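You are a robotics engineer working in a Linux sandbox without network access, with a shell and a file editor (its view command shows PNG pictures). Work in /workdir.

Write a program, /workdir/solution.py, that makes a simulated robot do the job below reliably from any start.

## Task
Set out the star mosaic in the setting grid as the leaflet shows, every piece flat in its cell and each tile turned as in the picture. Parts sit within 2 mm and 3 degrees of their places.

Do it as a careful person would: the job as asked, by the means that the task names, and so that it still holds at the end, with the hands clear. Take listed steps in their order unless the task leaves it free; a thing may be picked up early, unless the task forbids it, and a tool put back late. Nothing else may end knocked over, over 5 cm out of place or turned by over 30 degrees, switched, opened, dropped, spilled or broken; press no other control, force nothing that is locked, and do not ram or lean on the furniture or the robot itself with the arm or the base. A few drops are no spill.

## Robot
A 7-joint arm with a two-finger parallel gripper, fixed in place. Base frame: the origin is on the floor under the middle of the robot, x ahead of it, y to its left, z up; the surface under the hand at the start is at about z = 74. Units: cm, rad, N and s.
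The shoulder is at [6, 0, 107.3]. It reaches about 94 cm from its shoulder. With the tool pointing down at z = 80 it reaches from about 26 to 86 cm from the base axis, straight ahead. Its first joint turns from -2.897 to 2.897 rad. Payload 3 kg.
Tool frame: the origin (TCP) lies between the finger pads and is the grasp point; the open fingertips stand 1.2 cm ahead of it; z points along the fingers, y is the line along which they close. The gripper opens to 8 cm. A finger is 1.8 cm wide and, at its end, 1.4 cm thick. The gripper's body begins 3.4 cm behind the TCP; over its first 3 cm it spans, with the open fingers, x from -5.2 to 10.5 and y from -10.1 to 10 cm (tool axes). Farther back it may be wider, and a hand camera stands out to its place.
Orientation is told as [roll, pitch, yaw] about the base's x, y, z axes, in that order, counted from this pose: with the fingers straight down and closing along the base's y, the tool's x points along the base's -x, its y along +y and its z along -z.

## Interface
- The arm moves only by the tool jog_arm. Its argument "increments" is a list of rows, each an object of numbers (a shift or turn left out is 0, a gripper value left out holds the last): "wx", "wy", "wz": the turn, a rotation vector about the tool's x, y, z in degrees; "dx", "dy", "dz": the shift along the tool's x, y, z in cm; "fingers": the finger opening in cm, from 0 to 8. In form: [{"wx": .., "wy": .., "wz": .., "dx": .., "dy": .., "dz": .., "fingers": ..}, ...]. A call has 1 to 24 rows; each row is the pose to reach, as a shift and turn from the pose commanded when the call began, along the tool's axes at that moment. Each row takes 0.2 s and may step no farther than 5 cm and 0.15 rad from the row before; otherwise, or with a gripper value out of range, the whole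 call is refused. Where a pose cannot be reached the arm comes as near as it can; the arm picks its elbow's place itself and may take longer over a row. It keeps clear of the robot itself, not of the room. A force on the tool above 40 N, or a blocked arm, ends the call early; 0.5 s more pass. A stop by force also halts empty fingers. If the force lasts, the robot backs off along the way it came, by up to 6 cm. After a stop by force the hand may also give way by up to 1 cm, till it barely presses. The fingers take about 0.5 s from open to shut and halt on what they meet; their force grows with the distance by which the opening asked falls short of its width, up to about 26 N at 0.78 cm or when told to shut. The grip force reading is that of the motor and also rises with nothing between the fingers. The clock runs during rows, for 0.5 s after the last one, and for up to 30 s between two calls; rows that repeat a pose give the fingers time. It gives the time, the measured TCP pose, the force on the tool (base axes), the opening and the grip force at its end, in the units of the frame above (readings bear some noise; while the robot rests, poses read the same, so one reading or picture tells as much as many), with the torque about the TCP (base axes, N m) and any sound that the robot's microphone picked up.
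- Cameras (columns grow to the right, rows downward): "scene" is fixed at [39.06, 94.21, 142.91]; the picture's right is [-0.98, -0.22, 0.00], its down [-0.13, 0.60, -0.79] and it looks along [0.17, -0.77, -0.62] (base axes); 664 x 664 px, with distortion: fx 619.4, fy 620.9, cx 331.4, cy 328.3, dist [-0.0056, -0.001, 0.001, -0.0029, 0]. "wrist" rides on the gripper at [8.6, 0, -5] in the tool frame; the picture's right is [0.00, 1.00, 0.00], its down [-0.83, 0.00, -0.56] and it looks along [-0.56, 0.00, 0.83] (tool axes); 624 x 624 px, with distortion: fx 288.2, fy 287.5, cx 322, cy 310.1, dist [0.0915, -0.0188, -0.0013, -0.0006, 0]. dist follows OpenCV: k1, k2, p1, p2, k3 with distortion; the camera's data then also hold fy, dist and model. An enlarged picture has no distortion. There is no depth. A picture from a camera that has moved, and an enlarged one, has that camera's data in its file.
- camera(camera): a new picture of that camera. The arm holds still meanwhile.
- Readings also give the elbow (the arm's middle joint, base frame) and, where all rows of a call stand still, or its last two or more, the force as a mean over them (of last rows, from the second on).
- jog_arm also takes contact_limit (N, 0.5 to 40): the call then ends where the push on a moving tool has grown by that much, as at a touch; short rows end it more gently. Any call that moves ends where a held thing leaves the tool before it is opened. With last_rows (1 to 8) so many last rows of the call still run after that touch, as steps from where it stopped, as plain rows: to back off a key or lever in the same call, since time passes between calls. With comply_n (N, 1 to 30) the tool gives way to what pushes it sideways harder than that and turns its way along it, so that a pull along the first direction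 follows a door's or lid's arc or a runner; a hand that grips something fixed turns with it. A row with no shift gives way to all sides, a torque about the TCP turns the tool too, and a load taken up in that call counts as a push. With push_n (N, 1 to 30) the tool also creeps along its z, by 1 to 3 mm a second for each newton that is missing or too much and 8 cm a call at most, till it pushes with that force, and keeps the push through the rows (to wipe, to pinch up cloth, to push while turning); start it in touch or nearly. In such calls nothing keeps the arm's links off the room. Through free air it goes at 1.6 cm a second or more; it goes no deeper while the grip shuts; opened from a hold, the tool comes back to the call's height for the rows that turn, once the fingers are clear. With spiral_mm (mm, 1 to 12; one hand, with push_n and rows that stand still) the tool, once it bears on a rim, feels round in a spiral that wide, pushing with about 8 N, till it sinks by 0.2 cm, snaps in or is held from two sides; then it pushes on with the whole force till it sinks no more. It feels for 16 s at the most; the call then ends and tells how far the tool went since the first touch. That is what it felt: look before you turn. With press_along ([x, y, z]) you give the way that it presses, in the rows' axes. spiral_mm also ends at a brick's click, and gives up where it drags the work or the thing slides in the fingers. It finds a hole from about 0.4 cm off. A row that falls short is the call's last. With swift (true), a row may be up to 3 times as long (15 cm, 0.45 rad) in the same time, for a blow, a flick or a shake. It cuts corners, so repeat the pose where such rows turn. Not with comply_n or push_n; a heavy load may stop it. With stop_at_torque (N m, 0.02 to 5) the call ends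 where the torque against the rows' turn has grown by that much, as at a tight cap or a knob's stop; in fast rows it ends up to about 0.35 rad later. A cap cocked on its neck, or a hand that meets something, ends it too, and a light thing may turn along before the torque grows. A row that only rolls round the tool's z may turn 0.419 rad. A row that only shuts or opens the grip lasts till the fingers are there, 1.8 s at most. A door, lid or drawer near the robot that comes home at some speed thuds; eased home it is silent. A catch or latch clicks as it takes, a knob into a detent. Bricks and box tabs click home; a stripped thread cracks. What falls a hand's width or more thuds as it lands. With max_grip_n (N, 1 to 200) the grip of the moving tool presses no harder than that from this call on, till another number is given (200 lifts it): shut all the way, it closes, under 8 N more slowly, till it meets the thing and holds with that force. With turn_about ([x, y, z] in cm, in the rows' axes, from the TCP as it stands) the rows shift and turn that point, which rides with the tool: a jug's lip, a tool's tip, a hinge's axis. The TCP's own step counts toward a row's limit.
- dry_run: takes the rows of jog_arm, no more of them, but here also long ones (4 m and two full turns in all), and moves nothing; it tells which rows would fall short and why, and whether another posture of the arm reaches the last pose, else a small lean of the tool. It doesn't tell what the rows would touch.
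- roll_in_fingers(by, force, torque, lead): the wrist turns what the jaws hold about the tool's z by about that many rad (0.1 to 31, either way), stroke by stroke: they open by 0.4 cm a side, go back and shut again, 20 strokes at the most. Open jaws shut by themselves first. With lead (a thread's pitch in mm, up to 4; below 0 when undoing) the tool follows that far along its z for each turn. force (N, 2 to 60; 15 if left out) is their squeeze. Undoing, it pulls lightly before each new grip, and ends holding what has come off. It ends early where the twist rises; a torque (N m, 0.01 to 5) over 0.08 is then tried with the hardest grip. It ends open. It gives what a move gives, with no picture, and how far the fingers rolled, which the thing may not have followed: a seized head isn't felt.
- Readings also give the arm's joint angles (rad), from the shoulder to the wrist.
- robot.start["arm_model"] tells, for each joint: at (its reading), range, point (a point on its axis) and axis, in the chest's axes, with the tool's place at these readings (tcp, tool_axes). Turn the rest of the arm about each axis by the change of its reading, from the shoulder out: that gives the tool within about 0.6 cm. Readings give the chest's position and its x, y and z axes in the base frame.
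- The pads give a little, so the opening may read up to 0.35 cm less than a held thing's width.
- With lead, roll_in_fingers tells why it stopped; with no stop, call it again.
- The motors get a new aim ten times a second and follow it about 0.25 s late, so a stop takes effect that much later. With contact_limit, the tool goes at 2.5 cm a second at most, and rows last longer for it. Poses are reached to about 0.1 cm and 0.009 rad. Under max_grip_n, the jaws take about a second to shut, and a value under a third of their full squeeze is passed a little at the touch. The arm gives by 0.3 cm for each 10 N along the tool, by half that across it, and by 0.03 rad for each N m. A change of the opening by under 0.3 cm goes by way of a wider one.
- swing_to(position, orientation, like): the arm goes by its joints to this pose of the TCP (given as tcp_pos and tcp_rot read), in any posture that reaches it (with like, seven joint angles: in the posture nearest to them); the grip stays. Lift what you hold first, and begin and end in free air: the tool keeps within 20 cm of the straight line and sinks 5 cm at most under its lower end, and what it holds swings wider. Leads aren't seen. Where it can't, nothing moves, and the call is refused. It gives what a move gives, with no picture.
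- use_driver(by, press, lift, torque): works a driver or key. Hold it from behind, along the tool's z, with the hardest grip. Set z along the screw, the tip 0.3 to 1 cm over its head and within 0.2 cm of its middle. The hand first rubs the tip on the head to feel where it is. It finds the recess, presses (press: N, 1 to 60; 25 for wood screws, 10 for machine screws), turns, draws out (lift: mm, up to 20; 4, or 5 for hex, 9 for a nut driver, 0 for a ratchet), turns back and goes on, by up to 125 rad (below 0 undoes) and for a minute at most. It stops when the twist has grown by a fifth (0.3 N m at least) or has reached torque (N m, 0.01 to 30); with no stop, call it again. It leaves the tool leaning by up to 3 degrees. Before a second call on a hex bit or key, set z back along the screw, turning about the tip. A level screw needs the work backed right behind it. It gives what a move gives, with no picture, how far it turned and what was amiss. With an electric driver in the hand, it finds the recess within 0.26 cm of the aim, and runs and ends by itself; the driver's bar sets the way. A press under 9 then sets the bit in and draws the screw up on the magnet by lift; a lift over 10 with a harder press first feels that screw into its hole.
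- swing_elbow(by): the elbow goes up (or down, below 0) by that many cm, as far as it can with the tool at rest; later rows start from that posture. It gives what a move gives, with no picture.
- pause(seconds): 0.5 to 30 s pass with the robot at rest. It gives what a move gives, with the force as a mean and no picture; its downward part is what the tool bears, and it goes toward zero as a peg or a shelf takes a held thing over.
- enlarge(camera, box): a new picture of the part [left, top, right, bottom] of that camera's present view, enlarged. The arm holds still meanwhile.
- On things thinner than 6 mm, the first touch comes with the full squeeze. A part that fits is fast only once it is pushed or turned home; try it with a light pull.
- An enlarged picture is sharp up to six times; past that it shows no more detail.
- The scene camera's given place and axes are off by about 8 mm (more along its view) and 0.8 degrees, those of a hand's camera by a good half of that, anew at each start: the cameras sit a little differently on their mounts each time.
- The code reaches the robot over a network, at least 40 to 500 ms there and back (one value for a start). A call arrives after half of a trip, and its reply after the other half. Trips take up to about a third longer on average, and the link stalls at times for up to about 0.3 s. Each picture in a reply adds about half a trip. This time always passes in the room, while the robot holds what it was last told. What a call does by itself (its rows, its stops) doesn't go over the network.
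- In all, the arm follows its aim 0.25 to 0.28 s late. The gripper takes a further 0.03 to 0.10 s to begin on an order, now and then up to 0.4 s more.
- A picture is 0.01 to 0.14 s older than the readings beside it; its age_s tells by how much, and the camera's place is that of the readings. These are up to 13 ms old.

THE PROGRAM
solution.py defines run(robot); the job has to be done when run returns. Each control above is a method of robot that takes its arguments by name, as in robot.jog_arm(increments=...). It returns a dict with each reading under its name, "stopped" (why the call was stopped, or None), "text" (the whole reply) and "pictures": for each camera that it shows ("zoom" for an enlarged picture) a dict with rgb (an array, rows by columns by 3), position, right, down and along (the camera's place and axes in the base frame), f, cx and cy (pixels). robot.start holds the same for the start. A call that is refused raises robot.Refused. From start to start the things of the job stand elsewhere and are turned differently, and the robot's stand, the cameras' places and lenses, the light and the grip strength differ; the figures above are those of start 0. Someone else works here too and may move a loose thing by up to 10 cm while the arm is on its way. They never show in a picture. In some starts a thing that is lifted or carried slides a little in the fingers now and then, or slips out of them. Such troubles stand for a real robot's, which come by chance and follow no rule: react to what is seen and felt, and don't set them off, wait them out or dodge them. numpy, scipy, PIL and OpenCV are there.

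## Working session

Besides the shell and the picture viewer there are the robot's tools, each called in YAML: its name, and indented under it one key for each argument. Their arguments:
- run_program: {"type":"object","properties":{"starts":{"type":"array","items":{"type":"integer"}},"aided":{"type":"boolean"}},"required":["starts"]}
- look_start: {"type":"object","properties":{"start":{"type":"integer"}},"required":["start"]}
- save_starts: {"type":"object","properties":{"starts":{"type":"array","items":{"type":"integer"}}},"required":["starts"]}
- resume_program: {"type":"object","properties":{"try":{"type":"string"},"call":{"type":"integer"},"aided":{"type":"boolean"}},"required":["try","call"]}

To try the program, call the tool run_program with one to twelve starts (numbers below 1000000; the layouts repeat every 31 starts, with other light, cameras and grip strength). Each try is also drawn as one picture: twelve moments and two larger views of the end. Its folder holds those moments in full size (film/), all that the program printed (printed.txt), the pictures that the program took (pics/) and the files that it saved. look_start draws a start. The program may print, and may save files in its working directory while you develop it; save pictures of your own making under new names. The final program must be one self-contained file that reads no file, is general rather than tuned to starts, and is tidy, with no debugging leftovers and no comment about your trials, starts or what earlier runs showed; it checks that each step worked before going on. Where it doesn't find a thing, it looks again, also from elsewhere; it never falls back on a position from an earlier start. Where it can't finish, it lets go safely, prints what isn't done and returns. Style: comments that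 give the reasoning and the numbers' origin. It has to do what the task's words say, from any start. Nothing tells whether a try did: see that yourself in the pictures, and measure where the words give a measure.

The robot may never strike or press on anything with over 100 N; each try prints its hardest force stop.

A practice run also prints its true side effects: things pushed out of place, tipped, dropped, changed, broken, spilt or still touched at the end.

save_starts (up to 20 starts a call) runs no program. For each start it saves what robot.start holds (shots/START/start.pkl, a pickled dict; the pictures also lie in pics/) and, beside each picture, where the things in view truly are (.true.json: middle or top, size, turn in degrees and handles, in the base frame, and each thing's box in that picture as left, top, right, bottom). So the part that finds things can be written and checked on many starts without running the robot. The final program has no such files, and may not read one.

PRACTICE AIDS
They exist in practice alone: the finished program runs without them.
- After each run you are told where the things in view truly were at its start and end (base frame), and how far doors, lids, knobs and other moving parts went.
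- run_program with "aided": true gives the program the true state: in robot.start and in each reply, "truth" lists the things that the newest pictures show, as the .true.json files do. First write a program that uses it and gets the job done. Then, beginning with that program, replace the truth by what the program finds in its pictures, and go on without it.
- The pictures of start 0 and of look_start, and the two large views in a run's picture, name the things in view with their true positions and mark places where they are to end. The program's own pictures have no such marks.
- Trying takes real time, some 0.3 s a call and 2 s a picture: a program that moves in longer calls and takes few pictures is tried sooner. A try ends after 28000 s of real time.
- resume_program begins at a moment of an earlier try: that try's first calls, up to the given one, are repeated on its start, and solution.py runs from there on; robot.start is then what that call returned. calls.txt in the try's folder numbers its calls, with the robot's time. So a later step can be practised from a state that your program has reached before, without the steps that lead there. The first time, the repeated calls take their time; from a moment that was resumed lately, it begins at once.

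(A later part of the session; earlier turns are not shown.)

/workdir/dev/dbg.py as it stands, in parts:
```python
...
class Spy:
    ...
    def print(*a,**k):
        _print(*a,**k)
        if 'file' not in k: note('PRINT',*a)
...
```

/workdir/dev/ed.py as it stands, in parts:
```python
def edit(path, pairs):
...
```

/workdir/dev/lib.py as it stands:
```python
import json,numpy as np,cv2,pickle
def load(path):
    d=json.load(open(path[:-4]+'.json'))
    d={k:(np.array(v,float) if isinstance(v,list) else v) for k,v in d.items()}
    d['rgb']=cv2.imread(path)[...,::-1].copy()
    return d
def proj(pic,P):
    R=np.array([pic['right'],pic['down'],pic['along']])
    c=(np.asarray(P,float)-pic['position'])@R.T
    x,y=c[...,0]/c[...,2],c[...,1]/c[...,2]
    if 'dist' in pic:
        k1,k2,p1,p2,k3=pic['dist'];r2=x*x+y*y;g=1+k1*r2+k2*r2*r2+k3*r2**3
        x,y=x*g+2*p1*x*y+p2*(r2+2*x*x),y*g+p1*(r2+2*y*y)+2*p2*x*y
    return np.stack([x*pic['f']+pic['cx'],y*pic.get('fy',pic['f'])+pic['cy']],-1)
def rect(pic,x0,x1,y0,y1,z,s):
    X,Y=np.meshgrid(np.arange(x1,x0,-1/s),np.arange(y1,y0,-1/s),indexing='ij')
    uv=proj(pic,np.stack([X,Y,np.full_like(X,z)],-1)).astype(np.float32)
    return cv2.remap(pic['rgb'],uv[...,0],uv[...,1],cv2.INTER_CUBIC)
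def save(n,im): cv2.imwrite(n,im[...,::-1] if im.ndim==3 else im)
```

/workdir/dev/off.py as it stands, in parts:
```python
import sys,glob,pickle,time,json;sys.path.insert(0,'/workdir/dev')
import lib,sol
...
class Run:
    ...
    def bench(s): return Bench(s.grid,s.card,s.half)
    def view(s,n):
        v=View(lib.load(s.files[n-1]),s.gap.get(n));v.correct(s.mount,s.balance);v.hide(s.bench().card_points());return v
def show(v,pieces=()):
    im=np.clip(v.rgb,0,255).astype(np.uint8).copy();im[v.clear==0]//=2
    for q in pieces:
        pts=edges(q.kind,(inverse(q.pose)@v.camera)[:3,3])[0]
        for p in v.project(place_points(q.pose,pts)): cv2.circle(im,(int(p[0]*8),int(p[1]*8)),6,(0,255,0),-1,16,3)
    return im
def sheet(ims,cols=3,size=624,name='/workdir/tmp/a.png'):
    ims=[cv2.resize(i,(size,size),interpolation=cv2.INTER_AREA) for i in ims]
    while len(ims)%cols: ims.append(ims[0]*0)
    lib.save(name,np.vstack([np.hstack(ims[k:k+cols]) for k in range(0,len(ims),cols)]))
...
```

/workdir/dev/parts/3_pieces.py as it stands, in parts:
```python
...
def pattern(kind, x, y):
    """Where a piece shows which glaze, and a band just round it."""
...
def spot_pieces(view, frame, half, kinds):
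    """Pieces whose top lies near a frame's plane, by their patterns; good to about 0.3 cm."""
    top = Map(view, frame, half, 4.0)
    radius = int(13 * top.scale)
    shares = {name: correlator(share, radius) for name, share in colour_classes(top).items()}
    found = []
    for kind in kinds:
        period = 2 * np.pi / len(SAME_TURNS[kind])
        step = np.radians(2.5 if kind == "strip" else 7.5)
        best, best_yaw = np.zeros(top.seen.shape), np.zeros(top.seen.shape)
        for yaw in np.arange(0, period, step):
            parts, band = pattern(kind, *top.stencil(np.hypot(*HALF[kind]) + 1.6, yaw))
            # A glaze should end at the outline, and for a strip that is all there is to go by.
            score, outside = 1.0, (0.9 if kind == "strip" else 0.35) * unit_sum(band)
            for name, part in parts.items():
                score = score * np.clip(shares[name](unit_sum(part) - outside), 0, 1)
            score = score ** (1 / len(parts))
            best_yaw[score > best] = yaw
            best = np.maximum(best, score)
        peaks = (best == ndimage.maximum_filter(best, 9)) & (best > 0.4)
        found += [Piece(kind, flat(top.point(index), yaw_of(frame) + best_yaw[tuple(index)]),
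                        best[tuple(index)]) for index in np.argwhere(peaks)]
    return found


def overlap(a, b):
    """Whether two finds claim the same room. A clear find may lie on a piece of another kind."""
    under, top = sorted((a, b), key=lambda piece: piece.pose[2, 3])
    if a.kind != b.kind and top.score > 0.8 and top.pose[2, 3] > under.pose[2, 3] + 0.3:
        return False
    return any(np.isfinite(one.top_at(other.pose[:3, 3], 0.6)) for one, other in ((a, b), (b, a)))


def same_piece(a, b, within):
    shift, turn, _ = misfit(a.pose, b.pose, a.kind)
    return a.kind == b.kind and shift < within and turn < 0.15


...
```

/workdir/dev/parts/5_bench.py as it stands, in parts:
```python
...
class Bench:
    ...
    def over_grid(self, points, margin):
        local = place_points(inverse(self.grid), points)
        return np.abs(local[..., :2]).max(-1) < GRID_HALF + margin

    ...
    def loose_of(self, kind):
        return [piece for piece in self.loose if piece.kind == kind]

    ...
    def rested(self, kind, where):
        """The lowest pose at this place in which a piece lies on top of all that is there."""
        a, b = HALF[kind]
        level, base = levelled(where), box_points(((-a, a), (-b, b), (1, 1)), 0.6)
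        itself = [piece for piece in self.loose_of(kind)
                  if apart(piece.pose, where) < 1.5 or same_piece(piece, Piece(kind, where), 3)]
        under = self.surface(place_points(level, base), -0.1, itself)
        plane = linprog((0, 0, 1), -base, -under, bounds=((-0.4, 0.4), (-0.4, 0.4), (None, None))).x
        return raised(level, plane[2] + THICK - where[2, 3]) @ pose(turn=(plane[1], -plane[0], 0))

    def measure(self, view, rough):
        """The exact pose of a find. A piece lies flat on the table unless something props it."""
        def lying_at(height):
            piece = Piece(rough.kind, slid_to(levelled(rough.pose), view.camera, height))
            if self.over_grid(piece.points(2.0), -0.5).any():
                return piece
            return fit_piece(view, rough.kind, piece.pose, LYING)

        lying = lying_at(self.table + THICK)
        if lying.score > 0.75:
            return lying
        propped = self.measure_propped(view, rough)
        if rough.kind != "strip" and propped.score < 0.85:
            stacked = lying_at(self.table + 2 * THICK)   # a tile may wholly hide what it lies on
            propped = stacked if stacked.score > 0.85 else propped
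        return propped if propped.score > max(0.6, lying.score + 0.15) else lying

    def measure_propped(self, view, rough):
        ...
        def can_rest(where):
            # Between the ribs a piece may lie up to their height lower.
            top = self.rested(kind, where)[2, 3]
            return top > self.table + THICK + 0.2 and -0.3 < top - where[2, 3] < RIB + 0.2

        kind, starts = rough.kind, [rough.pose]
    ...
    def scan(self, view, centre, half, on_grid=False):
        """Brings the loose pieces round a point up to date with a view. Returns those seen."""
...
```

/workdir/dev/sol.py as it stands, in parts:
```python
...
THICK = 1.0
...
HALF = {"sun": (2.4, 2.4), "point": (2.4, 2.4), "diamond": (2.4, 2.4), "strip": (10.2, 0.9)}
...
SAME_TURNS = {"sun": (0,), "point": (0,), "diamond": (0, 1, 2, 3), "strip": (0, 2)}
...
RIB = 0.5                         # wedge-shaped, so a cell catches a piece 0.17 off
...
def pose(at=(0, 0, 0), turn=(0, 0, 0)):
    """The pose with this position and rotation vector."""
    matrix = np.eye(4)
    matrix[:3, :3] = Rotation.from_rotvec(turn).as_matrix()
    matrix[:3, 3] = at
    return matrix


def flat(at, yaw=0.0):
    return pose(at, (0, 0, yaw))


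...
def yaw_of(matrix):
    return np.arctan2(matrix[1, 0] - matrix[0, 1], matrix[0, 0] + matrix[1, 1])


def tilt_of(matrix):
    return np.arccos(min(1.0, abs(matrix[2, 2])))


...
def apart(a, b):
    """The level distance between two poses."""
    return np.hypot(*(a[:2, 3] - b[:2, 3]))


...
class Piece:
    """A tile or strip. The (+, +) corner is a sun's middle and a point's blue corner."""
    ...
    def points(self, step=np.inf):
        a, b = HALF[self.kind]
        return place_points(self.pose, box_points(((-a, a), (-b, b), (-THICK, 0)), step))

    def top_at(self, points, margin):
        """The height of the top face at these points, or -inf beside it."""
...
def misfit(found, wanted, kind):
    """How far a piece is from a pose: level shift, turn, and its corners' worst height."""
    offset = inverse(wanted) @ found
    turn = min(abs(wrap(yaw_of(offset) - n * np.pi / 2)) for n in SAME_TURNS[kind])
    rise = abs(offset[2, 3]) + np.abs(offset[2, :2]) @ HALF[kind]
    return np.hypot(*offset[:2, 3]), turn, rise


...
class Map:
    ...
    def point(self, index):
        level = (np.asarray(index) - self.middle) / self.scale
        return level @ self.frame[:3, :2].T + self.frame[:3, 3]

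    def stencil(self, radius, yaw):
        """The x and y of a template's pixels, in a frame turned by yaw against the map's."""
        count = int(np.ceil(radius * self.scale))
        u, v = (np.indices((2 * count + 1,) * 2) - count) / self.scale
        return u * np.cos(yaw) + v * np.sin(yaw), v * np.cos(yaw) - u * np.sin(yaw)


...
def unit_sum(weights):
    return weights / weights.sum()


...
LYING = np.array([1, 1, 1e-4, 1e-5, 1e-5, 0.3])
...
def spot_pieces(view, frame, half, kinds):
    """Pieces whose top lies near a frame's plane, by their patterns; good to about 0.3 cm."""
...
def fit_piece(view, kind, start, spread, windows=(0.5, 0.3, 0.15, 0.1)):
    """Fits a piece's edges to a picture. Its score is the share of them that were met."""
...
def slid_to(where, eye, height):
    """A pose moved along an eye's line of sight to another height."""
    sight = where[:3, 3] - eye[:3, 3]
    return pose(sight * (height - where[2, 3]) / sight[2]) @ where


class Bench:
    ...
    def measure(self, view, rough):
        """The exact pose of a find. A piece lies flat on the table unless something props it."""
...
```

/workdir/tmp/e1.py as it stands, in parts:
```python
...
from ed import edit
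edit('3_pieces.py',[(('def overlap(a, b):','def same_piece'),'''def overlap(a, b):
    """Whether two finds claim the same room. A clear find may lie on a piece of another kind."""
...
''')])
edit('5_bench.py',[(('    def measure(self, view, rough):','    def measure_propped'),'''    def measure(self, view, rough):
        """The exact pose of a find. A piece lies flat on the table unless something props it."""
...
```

View /workdir/tmp/a.png

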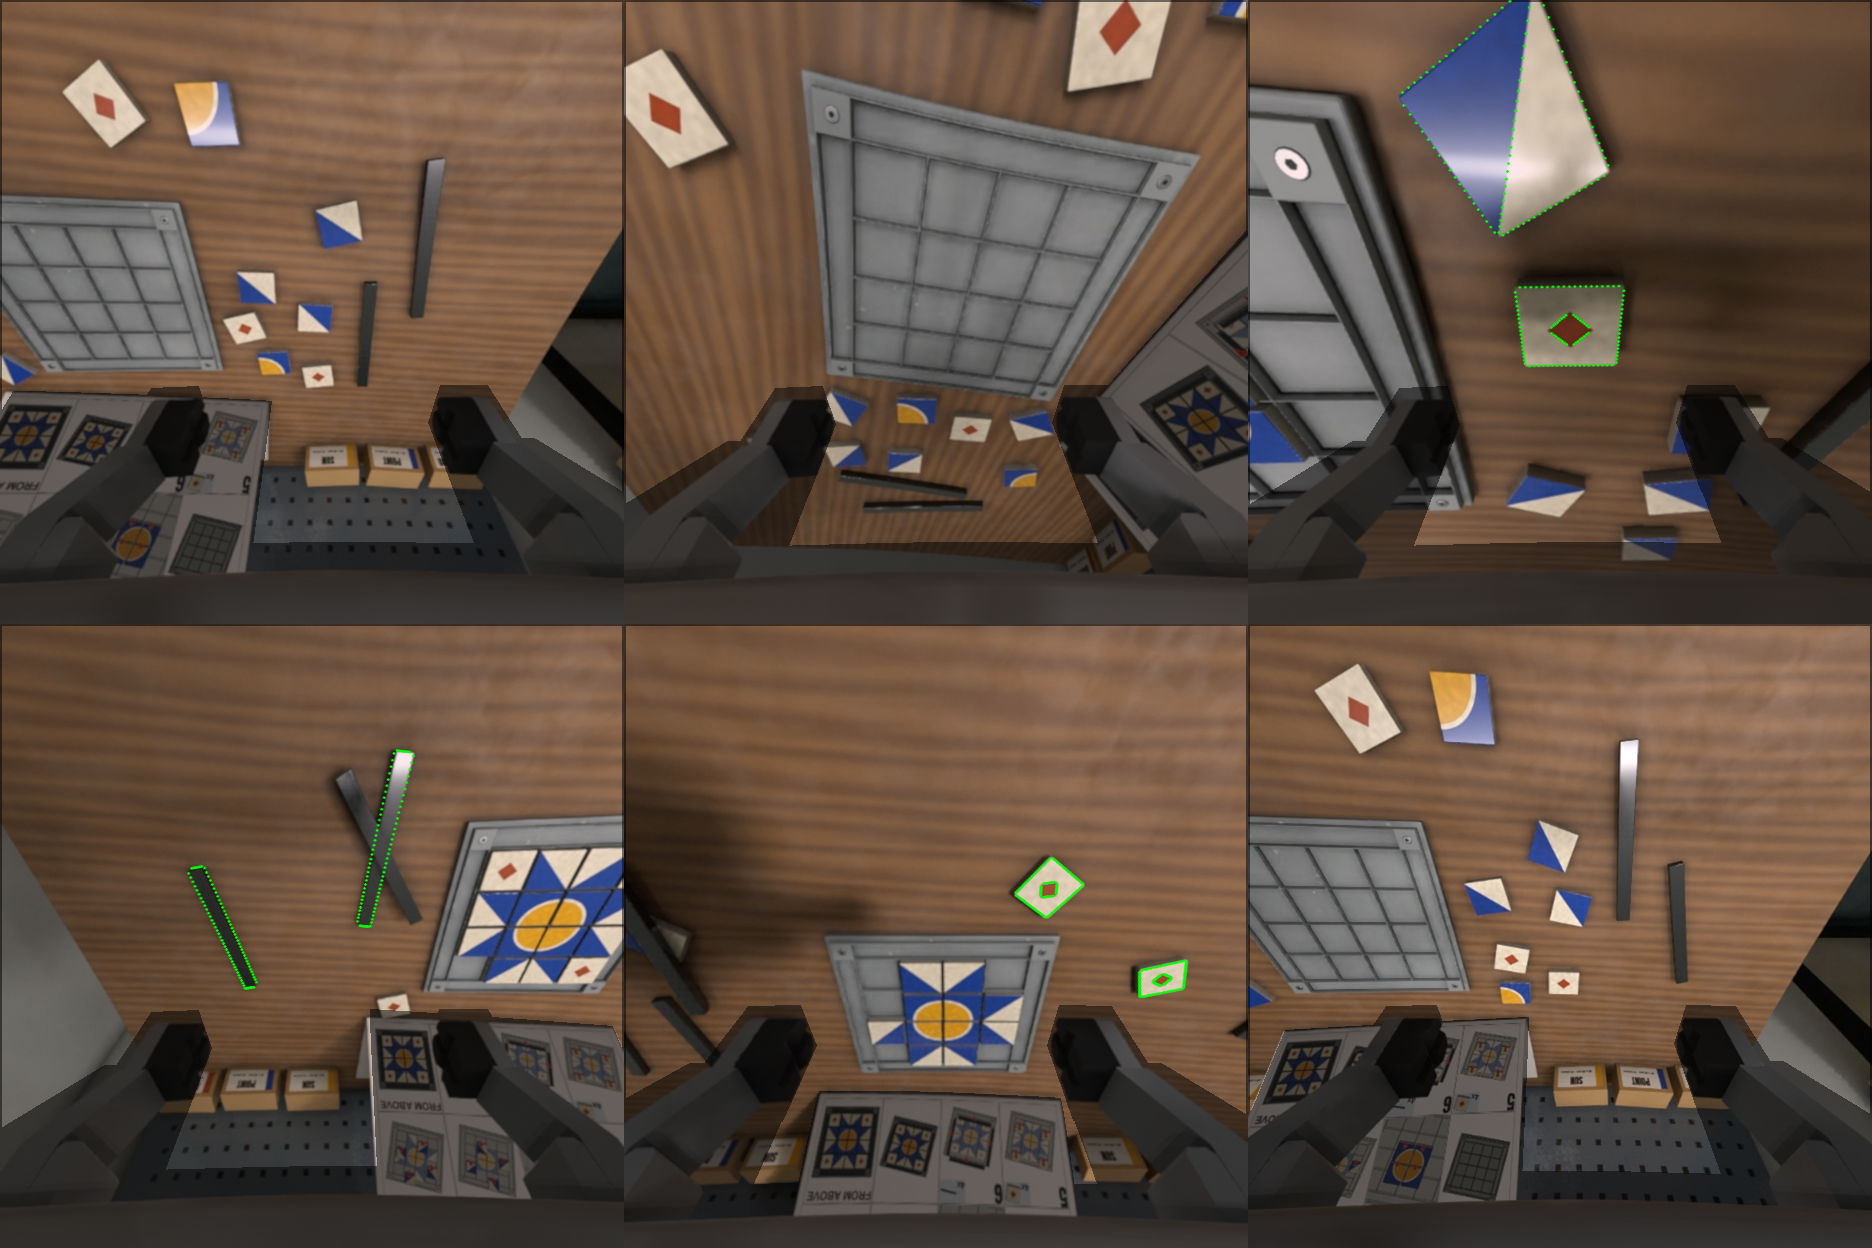

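```bash
cd /workdir; cat > tmp/e2.py <<'EOF'
import sys;sys.path.insert(0,'/workdir/dev')
from ed import edit
edit('3_pieces.py',[(('        period = 2 * np.pi / len(SAME_TURNS[kind])','def same_piece'),'''        period = 2 * np.pi / len(SAME_TURNS[kind])
        yaws = np.arange(0, period, np.radians(2.5 if kind == "strip" else 7.5))
        scores = np.ones((len(yaws), *top.seen.shape), np.float32)
        for score, yaw in zip(scores, yaws):
            parts, band = pattern(kind, *top.stencil(np.hypot(*HALF[kind]) + 1.6, yaw))
            # A glaze should end at the outline, and for a strip that is all there is to go by.
            outside = (0.9 if kind == "strip" else 0.35) * unit_sum(band)
            for name, part in parts.items():
                score *= np.clip(shares[name](unit_sum(part) - outside), 0, 1) ** (1 / len(parts))
        peaks = (scores == ndimage.maximum_filter(scores, 9, mode="wrap")) & (scores > 0.4)
        found += [Piece(kind, flat(top.point((row, column)), yaw_of(frame) + yaws[turn]),
                        scores[turn, row, column]) for turn, row, column in np.argwhere(peaks)]
    return found


def overlap(a, b):
    """Whether two finds claim the same room, so that only one of them can be true.

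    Strips may lie across each other, and a clear find may lie on a piece of another kind.
    """
    under, top = sorted((a, b), key=lambda piece: piece.pose[2, 3])
    crossed = a.kind == b.kind == "strip" and misfit(a.pose, b.pose, a.kind)[1] > 0.2
    stacked = a.kind != b.kind and top.score > 0.8 and (top.pose - under.pose)[2, 3] > 0.3
    tops = (a.top_at(b.pose[:3, 3], 0.6), b.top_at(a.pose[:3, 3], 0.6))
    return np.isfinite(tops).any() and not crossed and not stacked


''')])
edit('5_bench.py',[('''        if rough.kind != "strip" and propped.score < 0.85:
            stacked = lying_at(self.table + 2 * THICK)   # a tile may wholly hide what it lies on
            propped = stacked if stacked.score > 0.85 else propped
''','''        stacked = lying_at(self.table + 2 * THICK)   # it may hide the piece that it lies on
        propped = stacked if stacked.score > max(0.8, propped.score - 0.03) else propped
'''),
('''        itself = [piece for piece in self.loose_of(kind)
                  if apart(piece.pose, where) < 1.5 or same_piece(piece, Piece(kind, where), 3)]
''','''        find = Piece(kind, where)
        itself = [piece for piece in self.loose_of(kind) if same_piece(piece, find, 3)
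                  or overlap(piece, find) and apart(piece.pose, where) < 1.5]
'''),
('''            top = self.rested(kind, where)[2, 3]
            return top > self.table + THICK + 0.2 and -0.3 < top - where[2, 3] < RIB + 0.2
''','''            sunk = 0.2 + RIB * self.over_grid(Piece(kind, where).points(2.0), 0).any()
            top = self.rested(kind, where)[2, 3]
            return top > self.table + THICK + 0.2 and -0.3 < top - where[2, 3] < sunk
''')])
EOF
python tmp/e2.py; dev/build.sh
cat > tmp/st2.py <<'EOF'
import sys;sys.path.insert(0,'/workdir/dev')
from off import *
name,first,last,x,y=sys.argv[1],int(sys.argv[2]),int(sys.argv[3]),float(sys.argv[4]),float(sys.argv[5])
r=Run(name)
def P(L): return ' '.join('%s%.2f@%.1f,%.1f,%.2f y%.0f t%.0f(d%d)'%(p.kind[:2],p.score,*p.pose[:3,3],np.degrees(yaw_of(p.pose))%180,np.degrees(tilt_of(p.pose)),p.doubts) for p in L if np.hypot(*(p.pose[:2,3]-(x,y)))<7)
scans=[e for e in r.log if e[0]=='scan' and first<=e[1]<=last]
b=r.bench();b.loose=[p for p in r.truth[first-1] if p.pose[2,3]<75.2]
for p in b.loose: p.score=1;p.pose[2,3]=b.table+1
print('truth',P(r.truth[first]))
for e in scans:
    t=time.process_time();s=b.scan(r.view(e[1]),*e[2]);t=time.process_time()-t
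    f=r.bench();f.scan(r.view(e[1]),*e[2])
    print(e[1],'%.1fs'%t,len(P(s))>0,P(b.loose),'  || fresh',P(f.loose))
EOF
python tmp/st2.py 019_start72 79 99 60 -27;python tmp/st2.py 019_start76 78 98 66 -27; python tmp/st2.py 019_start74 80 106 58 -13;  python tmp/st2.py 019_start73 44 106 56 -20
```

```text
truth st0.00@60.3,-26.9,76.00 y30 t0(d0) st0.00@59.8,-26.9,75.00 y2 t0(d0)
79 2.4s True st0.92@60.3,-27.0,76.04 y30 t0(d0) st0.92@59.9,-27.0,75.04 y2 t0(d0)   || fresh st0.92@60.3,-27.0,76.04 y30 t0(d0) st0.92@59.9,-27.0,75.04 y2 t0(d0)
80 0.8s False st0.92@60.3,-27.0,76.04 y30 t0(d0) st0.92@59.9,-27.0,75.04 y2 t0(d0)   || fresh 
83 0.8s False st0.92@60.3,-27.0,76.04 y30 t0(d0) st0.92@59.9,-27.0,75.04 y2 t0(d0)   || fresh 
86 0.7s False st0.92@60.3,-27.0,76.04 y30 t0(d0) st0.92@59.9,-27.0,75.04 y2 t0(d0)   || fresh 
89 0.8s False st0.92@60.3,-27.0,76.04 y30 t0(d0) st0.92@59.9,-27.0,75.04 y2 t0(d0)   || fresh 
90 1.0s False st0.92@60.3,-27.0,76.04 y30 t0(d0) st0.92@59.9,-27.0,75.04 y2 t0(d0)   || fresh 
93 0.7s False st0.92@60.3,-27.0,76.04 y30 t0(d0) st0.92@59.9,-27.0,75.04 y2 t0(d0)   || fresh 
96 4.8s True st0.93@60.3,-26.9,76.04 y30 t0(d0) st0.86@59.9,-26.9,75.04 y2 t0(d0)   || fresh st0.86@59.9,-26.9,75.04 y2 t0(d0)
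97 3.4s True st0.93@59.9,-27.0,75.04 y2 t0(d0) st0.93@60.3,-26.9,76.04 y30 t0(d1)   || fresh st0.93@59.9,-27.0,75.04 y2 t0(d0)
98 2.2s True st0.95@59.9,-26.9,75.04 y2 t0(d0) st0.93@60.3,-26.9,76.04 y30 t0(d1)   || fresh st0.95@59.9,-26.9,75.04 y2 t0(d0)
99 4.4s True st0.93@59.8,-26.9,75.04 y2 t0(d0) st0.93@60.3,-26.9,76.04 y30 t0(d2)   || fresh st0.93@59.8,-26.9,75.04 y2 t0(d0)
truth st0.00@66.2,-26.3,76.00 y26 t0(d0) st0.00@65.9,-26.5,75.00 y175 t0(d0)
78 3.1s True st0.95@66.2,-26.4,76.03 y26 t0(d0) st0.88@65.9,-26.5,75.03 y175 t0(d0)   || fresh st0.95@66.2,-26.4,76.03 y26 t0(d0) st0.88@65.9,-26.5,75.03 y175 t0(d0)
79 0.9s False st0.95@66.2,-26.4,76.03 y26 t0(d0) st0.88@65.9,-26.5,75.03 y175 t0(d0)   || fresh 
82 0.8s False st0.95@66.2,-26.4,76.03 y26 t0(d0) st0.88@65.9,-26.5,75.03 y175 t0(d0)   || fresh 
85 0.8s False st0.95@66.2,-26.4,76.03 y26 t0(d0) st0.88@65.9,-26.5,75.03 y175 t0(d0)   || fresh 
88 1.7s False st0.95@66.2,-26.4,76.03 y26 t0(d0) st0.88@65.9,-26.5,75.03 y175 t0(d0)   || fresh 
89 1.1s False st0.95@66.2,-26.4,76.03 y26 t0(d0) st0.88@65.9,-26.5,75.03 y175 t0(d0)   || fresh 
92 1.4s False st0.95@66.2,-26.4,76.03 y26 t0(d0) st0.88@65.9,-26.5,75.03 y175 t0(d0)   || fresh 
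95 4.8s True st0.97@66.2,-26.4,76.03 y26 t0(d0) st0.92@65.9,-26.6,75.03 y175 t0(d0)   || fresh st0.97@66.2,-26.4,76.03 y26 t0(d0) st0.92@65.9,-26.6,75.03 y175 t0(d0)
96 4.4s True st0.87@65.8,-26.4,75.03 y175 t0(d0) st0.97@66.2,-26.4,76.03 y26 t0(d1)   || fresh st0.87@65.8,-26.4,75.03 y175 t0(d0)
97 3.5s True st0.97@65.9,-26.0,76.03 y39 t0(d0) st0.92@65.9,-26.5,75.03 y175 t0(d0) st0.97@66.2,-26.4,76.03 y26 t0(d2)   || fresh st0.97@65.9,-26.0,76.03 y39 t0(d0) st0.92@65.9,-26.5,75.03 y175 t0(d0)
98 3.4s True st0.91@65.9,-25.8,76.03 y40 t0(d0) st0.88@66.0,-26.4,75.03 y175 t0(d0)   || fresh st0.88@65.8,-26.4,75.03 y175 t0(d0)
truth st0.00@58.5,-12.3,76.00 y31 t0(d0) st0.00@58.3,-12.7,75.00 y173 t0(d0)
80 1.5s True st0.93@58.5,-12.4,76.03 y31 t0(d0) st0.91@58.3,-12.8,75.03 y173 t0(d0)   || fresh st0.93@58.5,-12.4,76.03 y31 t0(d0) st0.91@58.3,-12.8,75.03 y173 t0(d0)
81 0.5s False st0.93@58.5,-12.4,76.03 y31 t0(d0) st0.91@58.3,-12.8,75.03 y173 t0(d0)   || fresh 
82 1.3s False st0.93@58.5,-12.4,76.03 y31 t0(d0) st0.91@58.3,-12.8,75.03 y173 t0(d0)   || fresh 
83 0.5s False st0.93@58.5,-12.4,76.03 y31 t0(d0) st0.91@58.3,-12.8,75.03 y173 t0(d0)   || fresh 
86 0.5s False st0.93@58.5,-12.4,76.03 y31 t0(d0) st0.91@58.3,-12.8,75.03 y173 t0(d0)   || fresh 
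89 1.0s False st0.93@58.5,-12.4,76.03 y31 t0(d0) st0.91@58.3,-12.8,75.03 y173 t0(d0)   || fresh 
90 0.9s False st0.93@58.5,-12.4,76.03 y31 t0(d0) st0.91@58.3,-12.8,75.03 y173 t0(d0)   || fresh 
93 4.3s False st0.93@58.5,-12.4,76.03 y31 t0(d0) st0.91@58.3,-12.8,75.03 y173 t0(d0)   || fresh 
94 4.2s False st0.93@58.5,-12.4,76.03 y31 t0(d0) st0.91@58.3,-12.8,75.03 y173 t0(d0)   || fresh 
95 5.7s True st0.90@58.2,-12.7,75.03 y173 t0(d0) st0.79@58.4,-12.3,76.03 y31 t0(d0)   || fresh st0.90@58.2,-12.7,75.03 y173 t0(d0)
96 6.1s True st0.83@58.2,-12.7,75.03 y173 t0(d0) st0.78@58.4,-12.4,76.03 y31 t0(d0)   || fresh st0.83@58.2,-12.7,75.03 y173 t0(d0)
97 1.2s False st0.83@58.2,-12.7,75.03 y173 t0(d0)   || fresh 
98 2.4s True st0.84@58.2,-12.7,75.03 y173 t0(d0) st0.81@58.4,-12.4,76.03 y31 t0(d0)   || fresh st0.84@58.2,-12.7,75.03 y173 t0(d0) st0.81@58.4,-12.4,76.03 y31 t0(d0)
99 2.7s False st0.84@58.2,-12.7,75.03 y173 t0(d0) st0.81@58.4,-12.4,76.03 y31 t0(d0)   || fresh 
100 2.4s False st0.84@58.2,-12.7,75.03 y173 t0(d0) st0.81@58.4,-12.4,76.03 y31 t0(d0)   || fresh 
101 4.0s True st0.95@58.5,-12.2,76.03 y31 t0(d0) st0.77@58.2,-12.6,75.03 y173 t0(d0)   || fresh st0.95@58.5,-12.2,76.03 y31 t0(d0) st0.71@58.2,-12.8,75.03 y175 t0(d0)
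102 2.1s False st0.95@58.5,-12.2,76.03 y31 t0(d0) st0.77@58.2,-12.6,75.03 y173 t0(d0)   || fresh 
103 1.5s False st0.95@58.5,-12.2,76.03 y31 t0(d0) st0.77@58.2,-12.6,75.03 y173 t0(d0)   || fresh 
104 1.4s False st0.95@58.5,-12.2,76.03 y31 t0(d0) st0.77@58.2,-12.6,75.03 y173 t0(d0)   || fresh 
105 3.7s True st0.83@57.8,-12.8,76.03 y31 t0(d0) st0.77@58.2,-12.6,75.03 y173 t0(d0)   || fresh 
106 5.3s True st0.88@58.4,-12.3,76.03 y31 t0(d0) st0.57@58.3,-12.7,75.03 y173 t0(d0)   || fresh 
truth po0.00@55.4,-20.8,75.00 y54 t0(d0) st0.00@55.9,-20.4,76.00 y178 t0(d0)
44 2.7s True st0.92@56.1,-20.4,76.19 y178 t1(d0) po1.00@55.4,-20.8,75.04 y54 t0(d0)   || fresh 
45 1.4s False st0.92@56.1,-20.4,76.19 y178 t1(d0) po1.00@55.4,-20.8,75.04 y54 t0(d0)   || fresh 
46 4.3s False st0.92@56.1,-20.4,76.19 y178 t1(d0) po1.00@55.4,-20.8,75.04 y54 t0(d0)   || fresh 
47 0.5s False st0.92@56.1,-20.4,76.19 y178 t1(d0) po1.00@55.4,-20.8,75.04 y54 t0(d0)   || fresh 
51 0.6s False st0.92@56.1,-20.4,76.19 y178 t1(d0) po1.00@55.4,-20.8,75.04 y54 t0(d0)   || fresh 
54 1.4s False st0.92@56.1,-20.4,76.19 y178 t1(d0) po1.00@55.4,-20.8,75.04 y54 t0(d0)   || fresh 
55 3.4s True st0.94@56.0,-20.3,76.04 y178 t0(d0) po1.00@55.4,-20.8,75.04 y54 t0(d0)   || fresh st0.94@56.0,-20.3,76.04 y178 t0(d0)
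56 1.4s False st0.94@56.0,-20.3,76.04 y178 t0(d0) po1.00@55.4,-20.8,75.04 y54 t0(d0)   || fresh 
59 1.7s False st0.94@56.0,-20.3,76.04 y178 t0(d1) po1.00@55.4,-20.8,75.04 y54 t0(d0)   || fresh 
60 3.0s True st0.80@55.9,-20.4,76.04 y178 t0(d0)   || fresh st0.53@55.5,-19.9,75.04 y1 t0(d0)
61 3.8s False st0.80@55.9,-20.4,76.04 y178 t0(d0)   || fresh 
62 3.0s False st0.80@55.9,-20.4,76.04 y178 t0(d0)   || fresh 
63 2.3s False st0.80@55.9,-20.4,76.04 y178 t0(d0)   || fresh 
64 5.2s True st0.89@55.9,-20.4,76.04 y178 t0(d0)   || fresh st0.89@55.9,-20.4,76.04 y178 t0(d0)
65 2.8s True st0.88@55.9,-20.5,76.04 y178 t0(d0)   || fresh 
66 4.1s False st0.88@55.9,-20.5,76.04 y178 t0(d0)   || fresh 
67 4.8s False st0.88@55.9,-20.5,76.04 y178 t0(d0)   || fresh 
68 3.3s False st0.88@55.9,-20.5,76.04 y178 t0(d0)   || fresh 
69 3.4s True st1.00@56.0,-20.4,76.04 y178 t0(d0)   || fresh st1.00@56.0,-20.4,76.04 y178 t0(d0)
70 2.4s False st1.00@56.0,-20.4,76.04 y178 t0(d0)   || fresh 
71 2.8s False st1.00@56.0,-20.4,76.04 y178 t0(d0)   || fresh 
72 2.6s False st1.00@56.0,-20.4,76.04 y178 t0(d0)   || fresh 
73 2.4s False st1.00@56.0,-20.4,76.04 y178 t0(d0)   || fresh 
74 2.5s True st0.93@56.0,-20.3,76.04 y178 t0(d0)   || fresh st0.93@56.0,-20.3,76.04 y178 t0(d0)
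75 1.2s False st0.93@56.0,-20.3,76.04 y178 t0(d0)   || fresh 
76 4.1s False st0.93@56.0,-20.3,76.04 y178 t0(d0)   || fresh 
77 1.1s False st0.93@56.0,-20.3,76.04 y178 t0(d0)   || fresh 
78 2.6s False st0.93@56.0,-20.3,76.04 y178 t0(d0)   || fresh 
79 1.4s False st0.93@56.0,-20.3,76.04 y178 t0(d0)   || fresh 
80 1.4s False st0.93@56.0,-20.3,76.04 y178 t0(d0)   || fresh 
81 1.2s False st0.93@56.0,-20.3,76.04 y178 t0(d0)   || fresh 
84 5.7s False st0.93@56.0,-20.3,76.04 y178 t0(d0)   || fresh 
85 3.9s False st0.93@56.0,-20.3,76.04 y178 t0(d0)   || fresh 
86 2.7s False st0.93@56.0,-20.3,76.04 y178 t0(d0)   || fresh 
87 6.4s True st0.90@56.0,-20.4,76.04 y178 t0(d0)   || fresh st0.90@56.0,-20.4,76.04 y178 t0(d0)
88 2.7s True st0.84@55.9,-20.5,76.04 y178 t0(d0)   || fresh 
89 5.6s False st0.84@55.9,-20.5,76.04 y178 t0(d0)   || fresh 
90 5.2s False st0.84@55.9,-20.5,76.04 y178 t0(d0)   || fresh 
91 3.1s False st0.84@55.9,-20.5,76.04 y178 t0(d0)   || fresh 
92 3.2s True st1.00@56.0,-20.4,76.04 y178 t0(d0)   || fresh st1.00@56.0,-20.4,76.04 y178 t0(d0)
93 2.6s False st1.00@56.0,-20.4,76.04 y178 t0(d0)   || fresh 
94 3.6s False st1.00@56.0,-20.4,76.04 y178 t0(d0)   || fresh 
95 3.1s False st1.00@56.0,-20.4,76.04 y178 t0(d0)   || fresh 
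96 3.3s False st1.00@56.0,-20.4,76.04 y178 t0(d0)   || fresh 
97 1.6s False st1.00@56.0,-20.4,76.04 y178 t0(d1)   || fresh 
98 3.3s False st1.00@56.0,-20.4,76.04 y178 t0(d1)   || fresh 
99 1.5s False st1.00@56.0,-20.4,76.04 y178 t0(d1)   || fresh 
100 3.9s False st1.00@56.0,-20.4,76.04 y178 t0(d1)   || fresh 
101 1.2s False st1.00@56.0,-20.4,76.04 y178 t0(d1)   || fresh 
102 0.5s False st1.00@56.0,-20.4,76.04 y178 t0(d1)   || fresh 
103 0.7s False st1.00@56.0,-20.4,76.04 y178 t0(d1)   || fresh 
104 1.2s False st1.00@56.0,-20.4,76.04 y178 t0(d1)   || fresh 
105 1.0s False st1.00@56.0,-20.4,76.04 y178 t0(d1)   || fresh 
106 0.8s False st1.00@56.0,-20.4,76.04 y178 t0(d1)   || fresh 
```

```bash
cd /workdir; cat > tmp/st3.py <<'EOF'
import sys;sys.path.insert(0,'/workdir/dev')
from off import *
def P(L): return ' '.join('%s%.2f@%.1f,%.1f,%.2f y%.0f t%.0f'%(p.kind[:2],p.score,*p.pose[:3,3],np.degrees(yaw_of(p.pose))%180,np.degrees(tilt_of(p.pose))) for p in L)
ims=[]
for a in sys.argv[1:]:
    name,n=a.split(':');r=Run(name);n=int(n);b=r.bench();v=r.view(n)
    e=[e for e in r.log if e[0]=='scan' and e[1]==n][0]
    frame=flat((*e[2][0][:2],b.table+1),yaw_of(b.grid))
    T=[t for t in r.truth[n] if t.kind=='strip' and t.pose[2,3]>75.3 and not b.over_grid(t.pose[:3,3],0)]
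    F=[f for f in spot_pieces(v,frame,e[2][1],['strip']) if T and apart(f.pose,T[0].pose)<5]
    print(a,'truth',P(T),'\n   rough',P(F),'\n   meas',P([b.measure(v,f) for f in F]))
    S=[fit_piece(v,'strip',slid_to(f.pose,v.camera,b.table+2),LYING) for f in F]
    print('   stacked',P(S))
    ims.append(show(v,S))
sheet(ims,min(3,len(ims)),624)
EOF
python tmp/st3.py 019_start72:96 019_start72:97 019_start72:98 019_start73:44 019_start73:65 019_start73:88 019_start74:95 019_start74:96 019_start74:106
```

```text
019_start72:96 truth st0.00@60.3,-26.9,76.00 y30 t0 
   rough st0.64@59.9,-27.0,75.04 y2 t0 st0.49@60.1,-28.5,75.04 y15 t0 st0.62@60.4,-26.5,75.04 y30 t0 
   meas st0.86@59.9,-26.9,75.04 y2 t0 st0.45@60.2,-28.5,75.04 y15 t0 st0.08@60.2,-26.6,75.04 y32 t0
   stacked st0.00@60.1,-27.6,76.04 y2 t0 st0.00@59.9,-29.1,76.04 y15 t0 st0.38@60.5,-27.2,76.04 y31 t0
019_start72:97 truth st0.00@59.6,-26.2,76.00 y47 t0 
   rough st0.86@59.8,-27.0,75.04 y2 t0 st0.88@60.3,-26.5,75.04 y47 t0 
   meas st0.93@59.9,-27.0,75.04 y2 t0 st0.00@60.5,-26.5,75.04 y47 t0
   stacked st0.00@59.0,-26.6,76.04 y2 t0 st0.58@59.5,-26.1,76.04 y49 t0
019_start72:98 truth st0.00@59.6,-26.2,76.00 y47 t0 
   rough st0.89@59.9,-26.7,75.04 y2 t0 st0.84@59.1,-27.2,75.04 y47 t0 
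   meas st0.95@59.9,-26.9,75.04 y2 t0 st0.00@59.1,-27.5,75.04 y48 t0
   stacked st0.00@60.1,-26.3,76.04 y2 t0 st0.00@59.1,-26.9,76.04 y47 t0
019_start73:44 truth st0.00@55.9,-20.4,76.00 y178 t0 
   rough st0.93@56.8,-20.8,75.04 y178 t0 
   meas st0.41@56.3,-21.0,75.04 y178 t0
   stacked st0.53@56.0,-20.5,76.04 y179 t0
019_start73:65 truth st0.00@55.9,-20.4,76.00 y178 t0 
   rough st0.96@56.1,-20.7,75.04 y178 t0 
   meas st0.46@56.1,-20.6,75.04 y178 t0
   stacked st0.00@56.3,-20.5,76.04 y178 t0
019_start73:88 truth st0.00@55.9,-20.4,76.00 y178 t0 
   rough st0.96@56.1,-20.4,75.04 y178 t0 
   meas st0.41@56.1,-20.6,75.04 y178 t0
   stacked st0.00@56.3,-20.5,76.04 y178 t0
019_start74:95 truth st0.00@58.5,-12.3,76.00 y31 t0 
   rough st0.83@58.3,-13.4,75.03 y33 t0 st0.80@57.8,-12.4,75.03 y173 t0 
   meas st0.00@58.4,-13.6,75.03 y33 t0 st0.90@58.2,-12.7,75.03 y173 t0
   stacked st0.00@57.5,-12.7,76.03 y34 t0 st0.00@56.9,-11.8,76.03 y174 t0
019_start74:96 truth st0.00@58.5,-12.3,76.00 y31 t0 
   rough st0.88@59.0,-12.5,75.03 y30 t0 st0.84@58.0,-12.7,75.03 y173 t0 
   meas st0.00@59.1,-12.5,75.03 y31 t0 st0.83@58.2,-12.7,75.03 y173 t0
   stacked st0.78@58.4,-12.4,76.03 y31 t0 st0.00@57.1,-12.5,76.03 y173 t0
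019_start74:106 truth st0.00@58.5,-12.3,76.00 y31 t0 
   rough st0.56@58.5,-11.9,75.03 y33 t0 st0.62@58.2,-12.9,75.03 y175 t0 
   meas st0.00@58.9,-11.6,75.03 y32 t0 st0.50@58.2,-12.9,75.03 y175 t0
   stacked st0.75@58.4,-12.4,76.03 y32 t0 st0.00@57.9,-13.4,76.03 y175 t0
```

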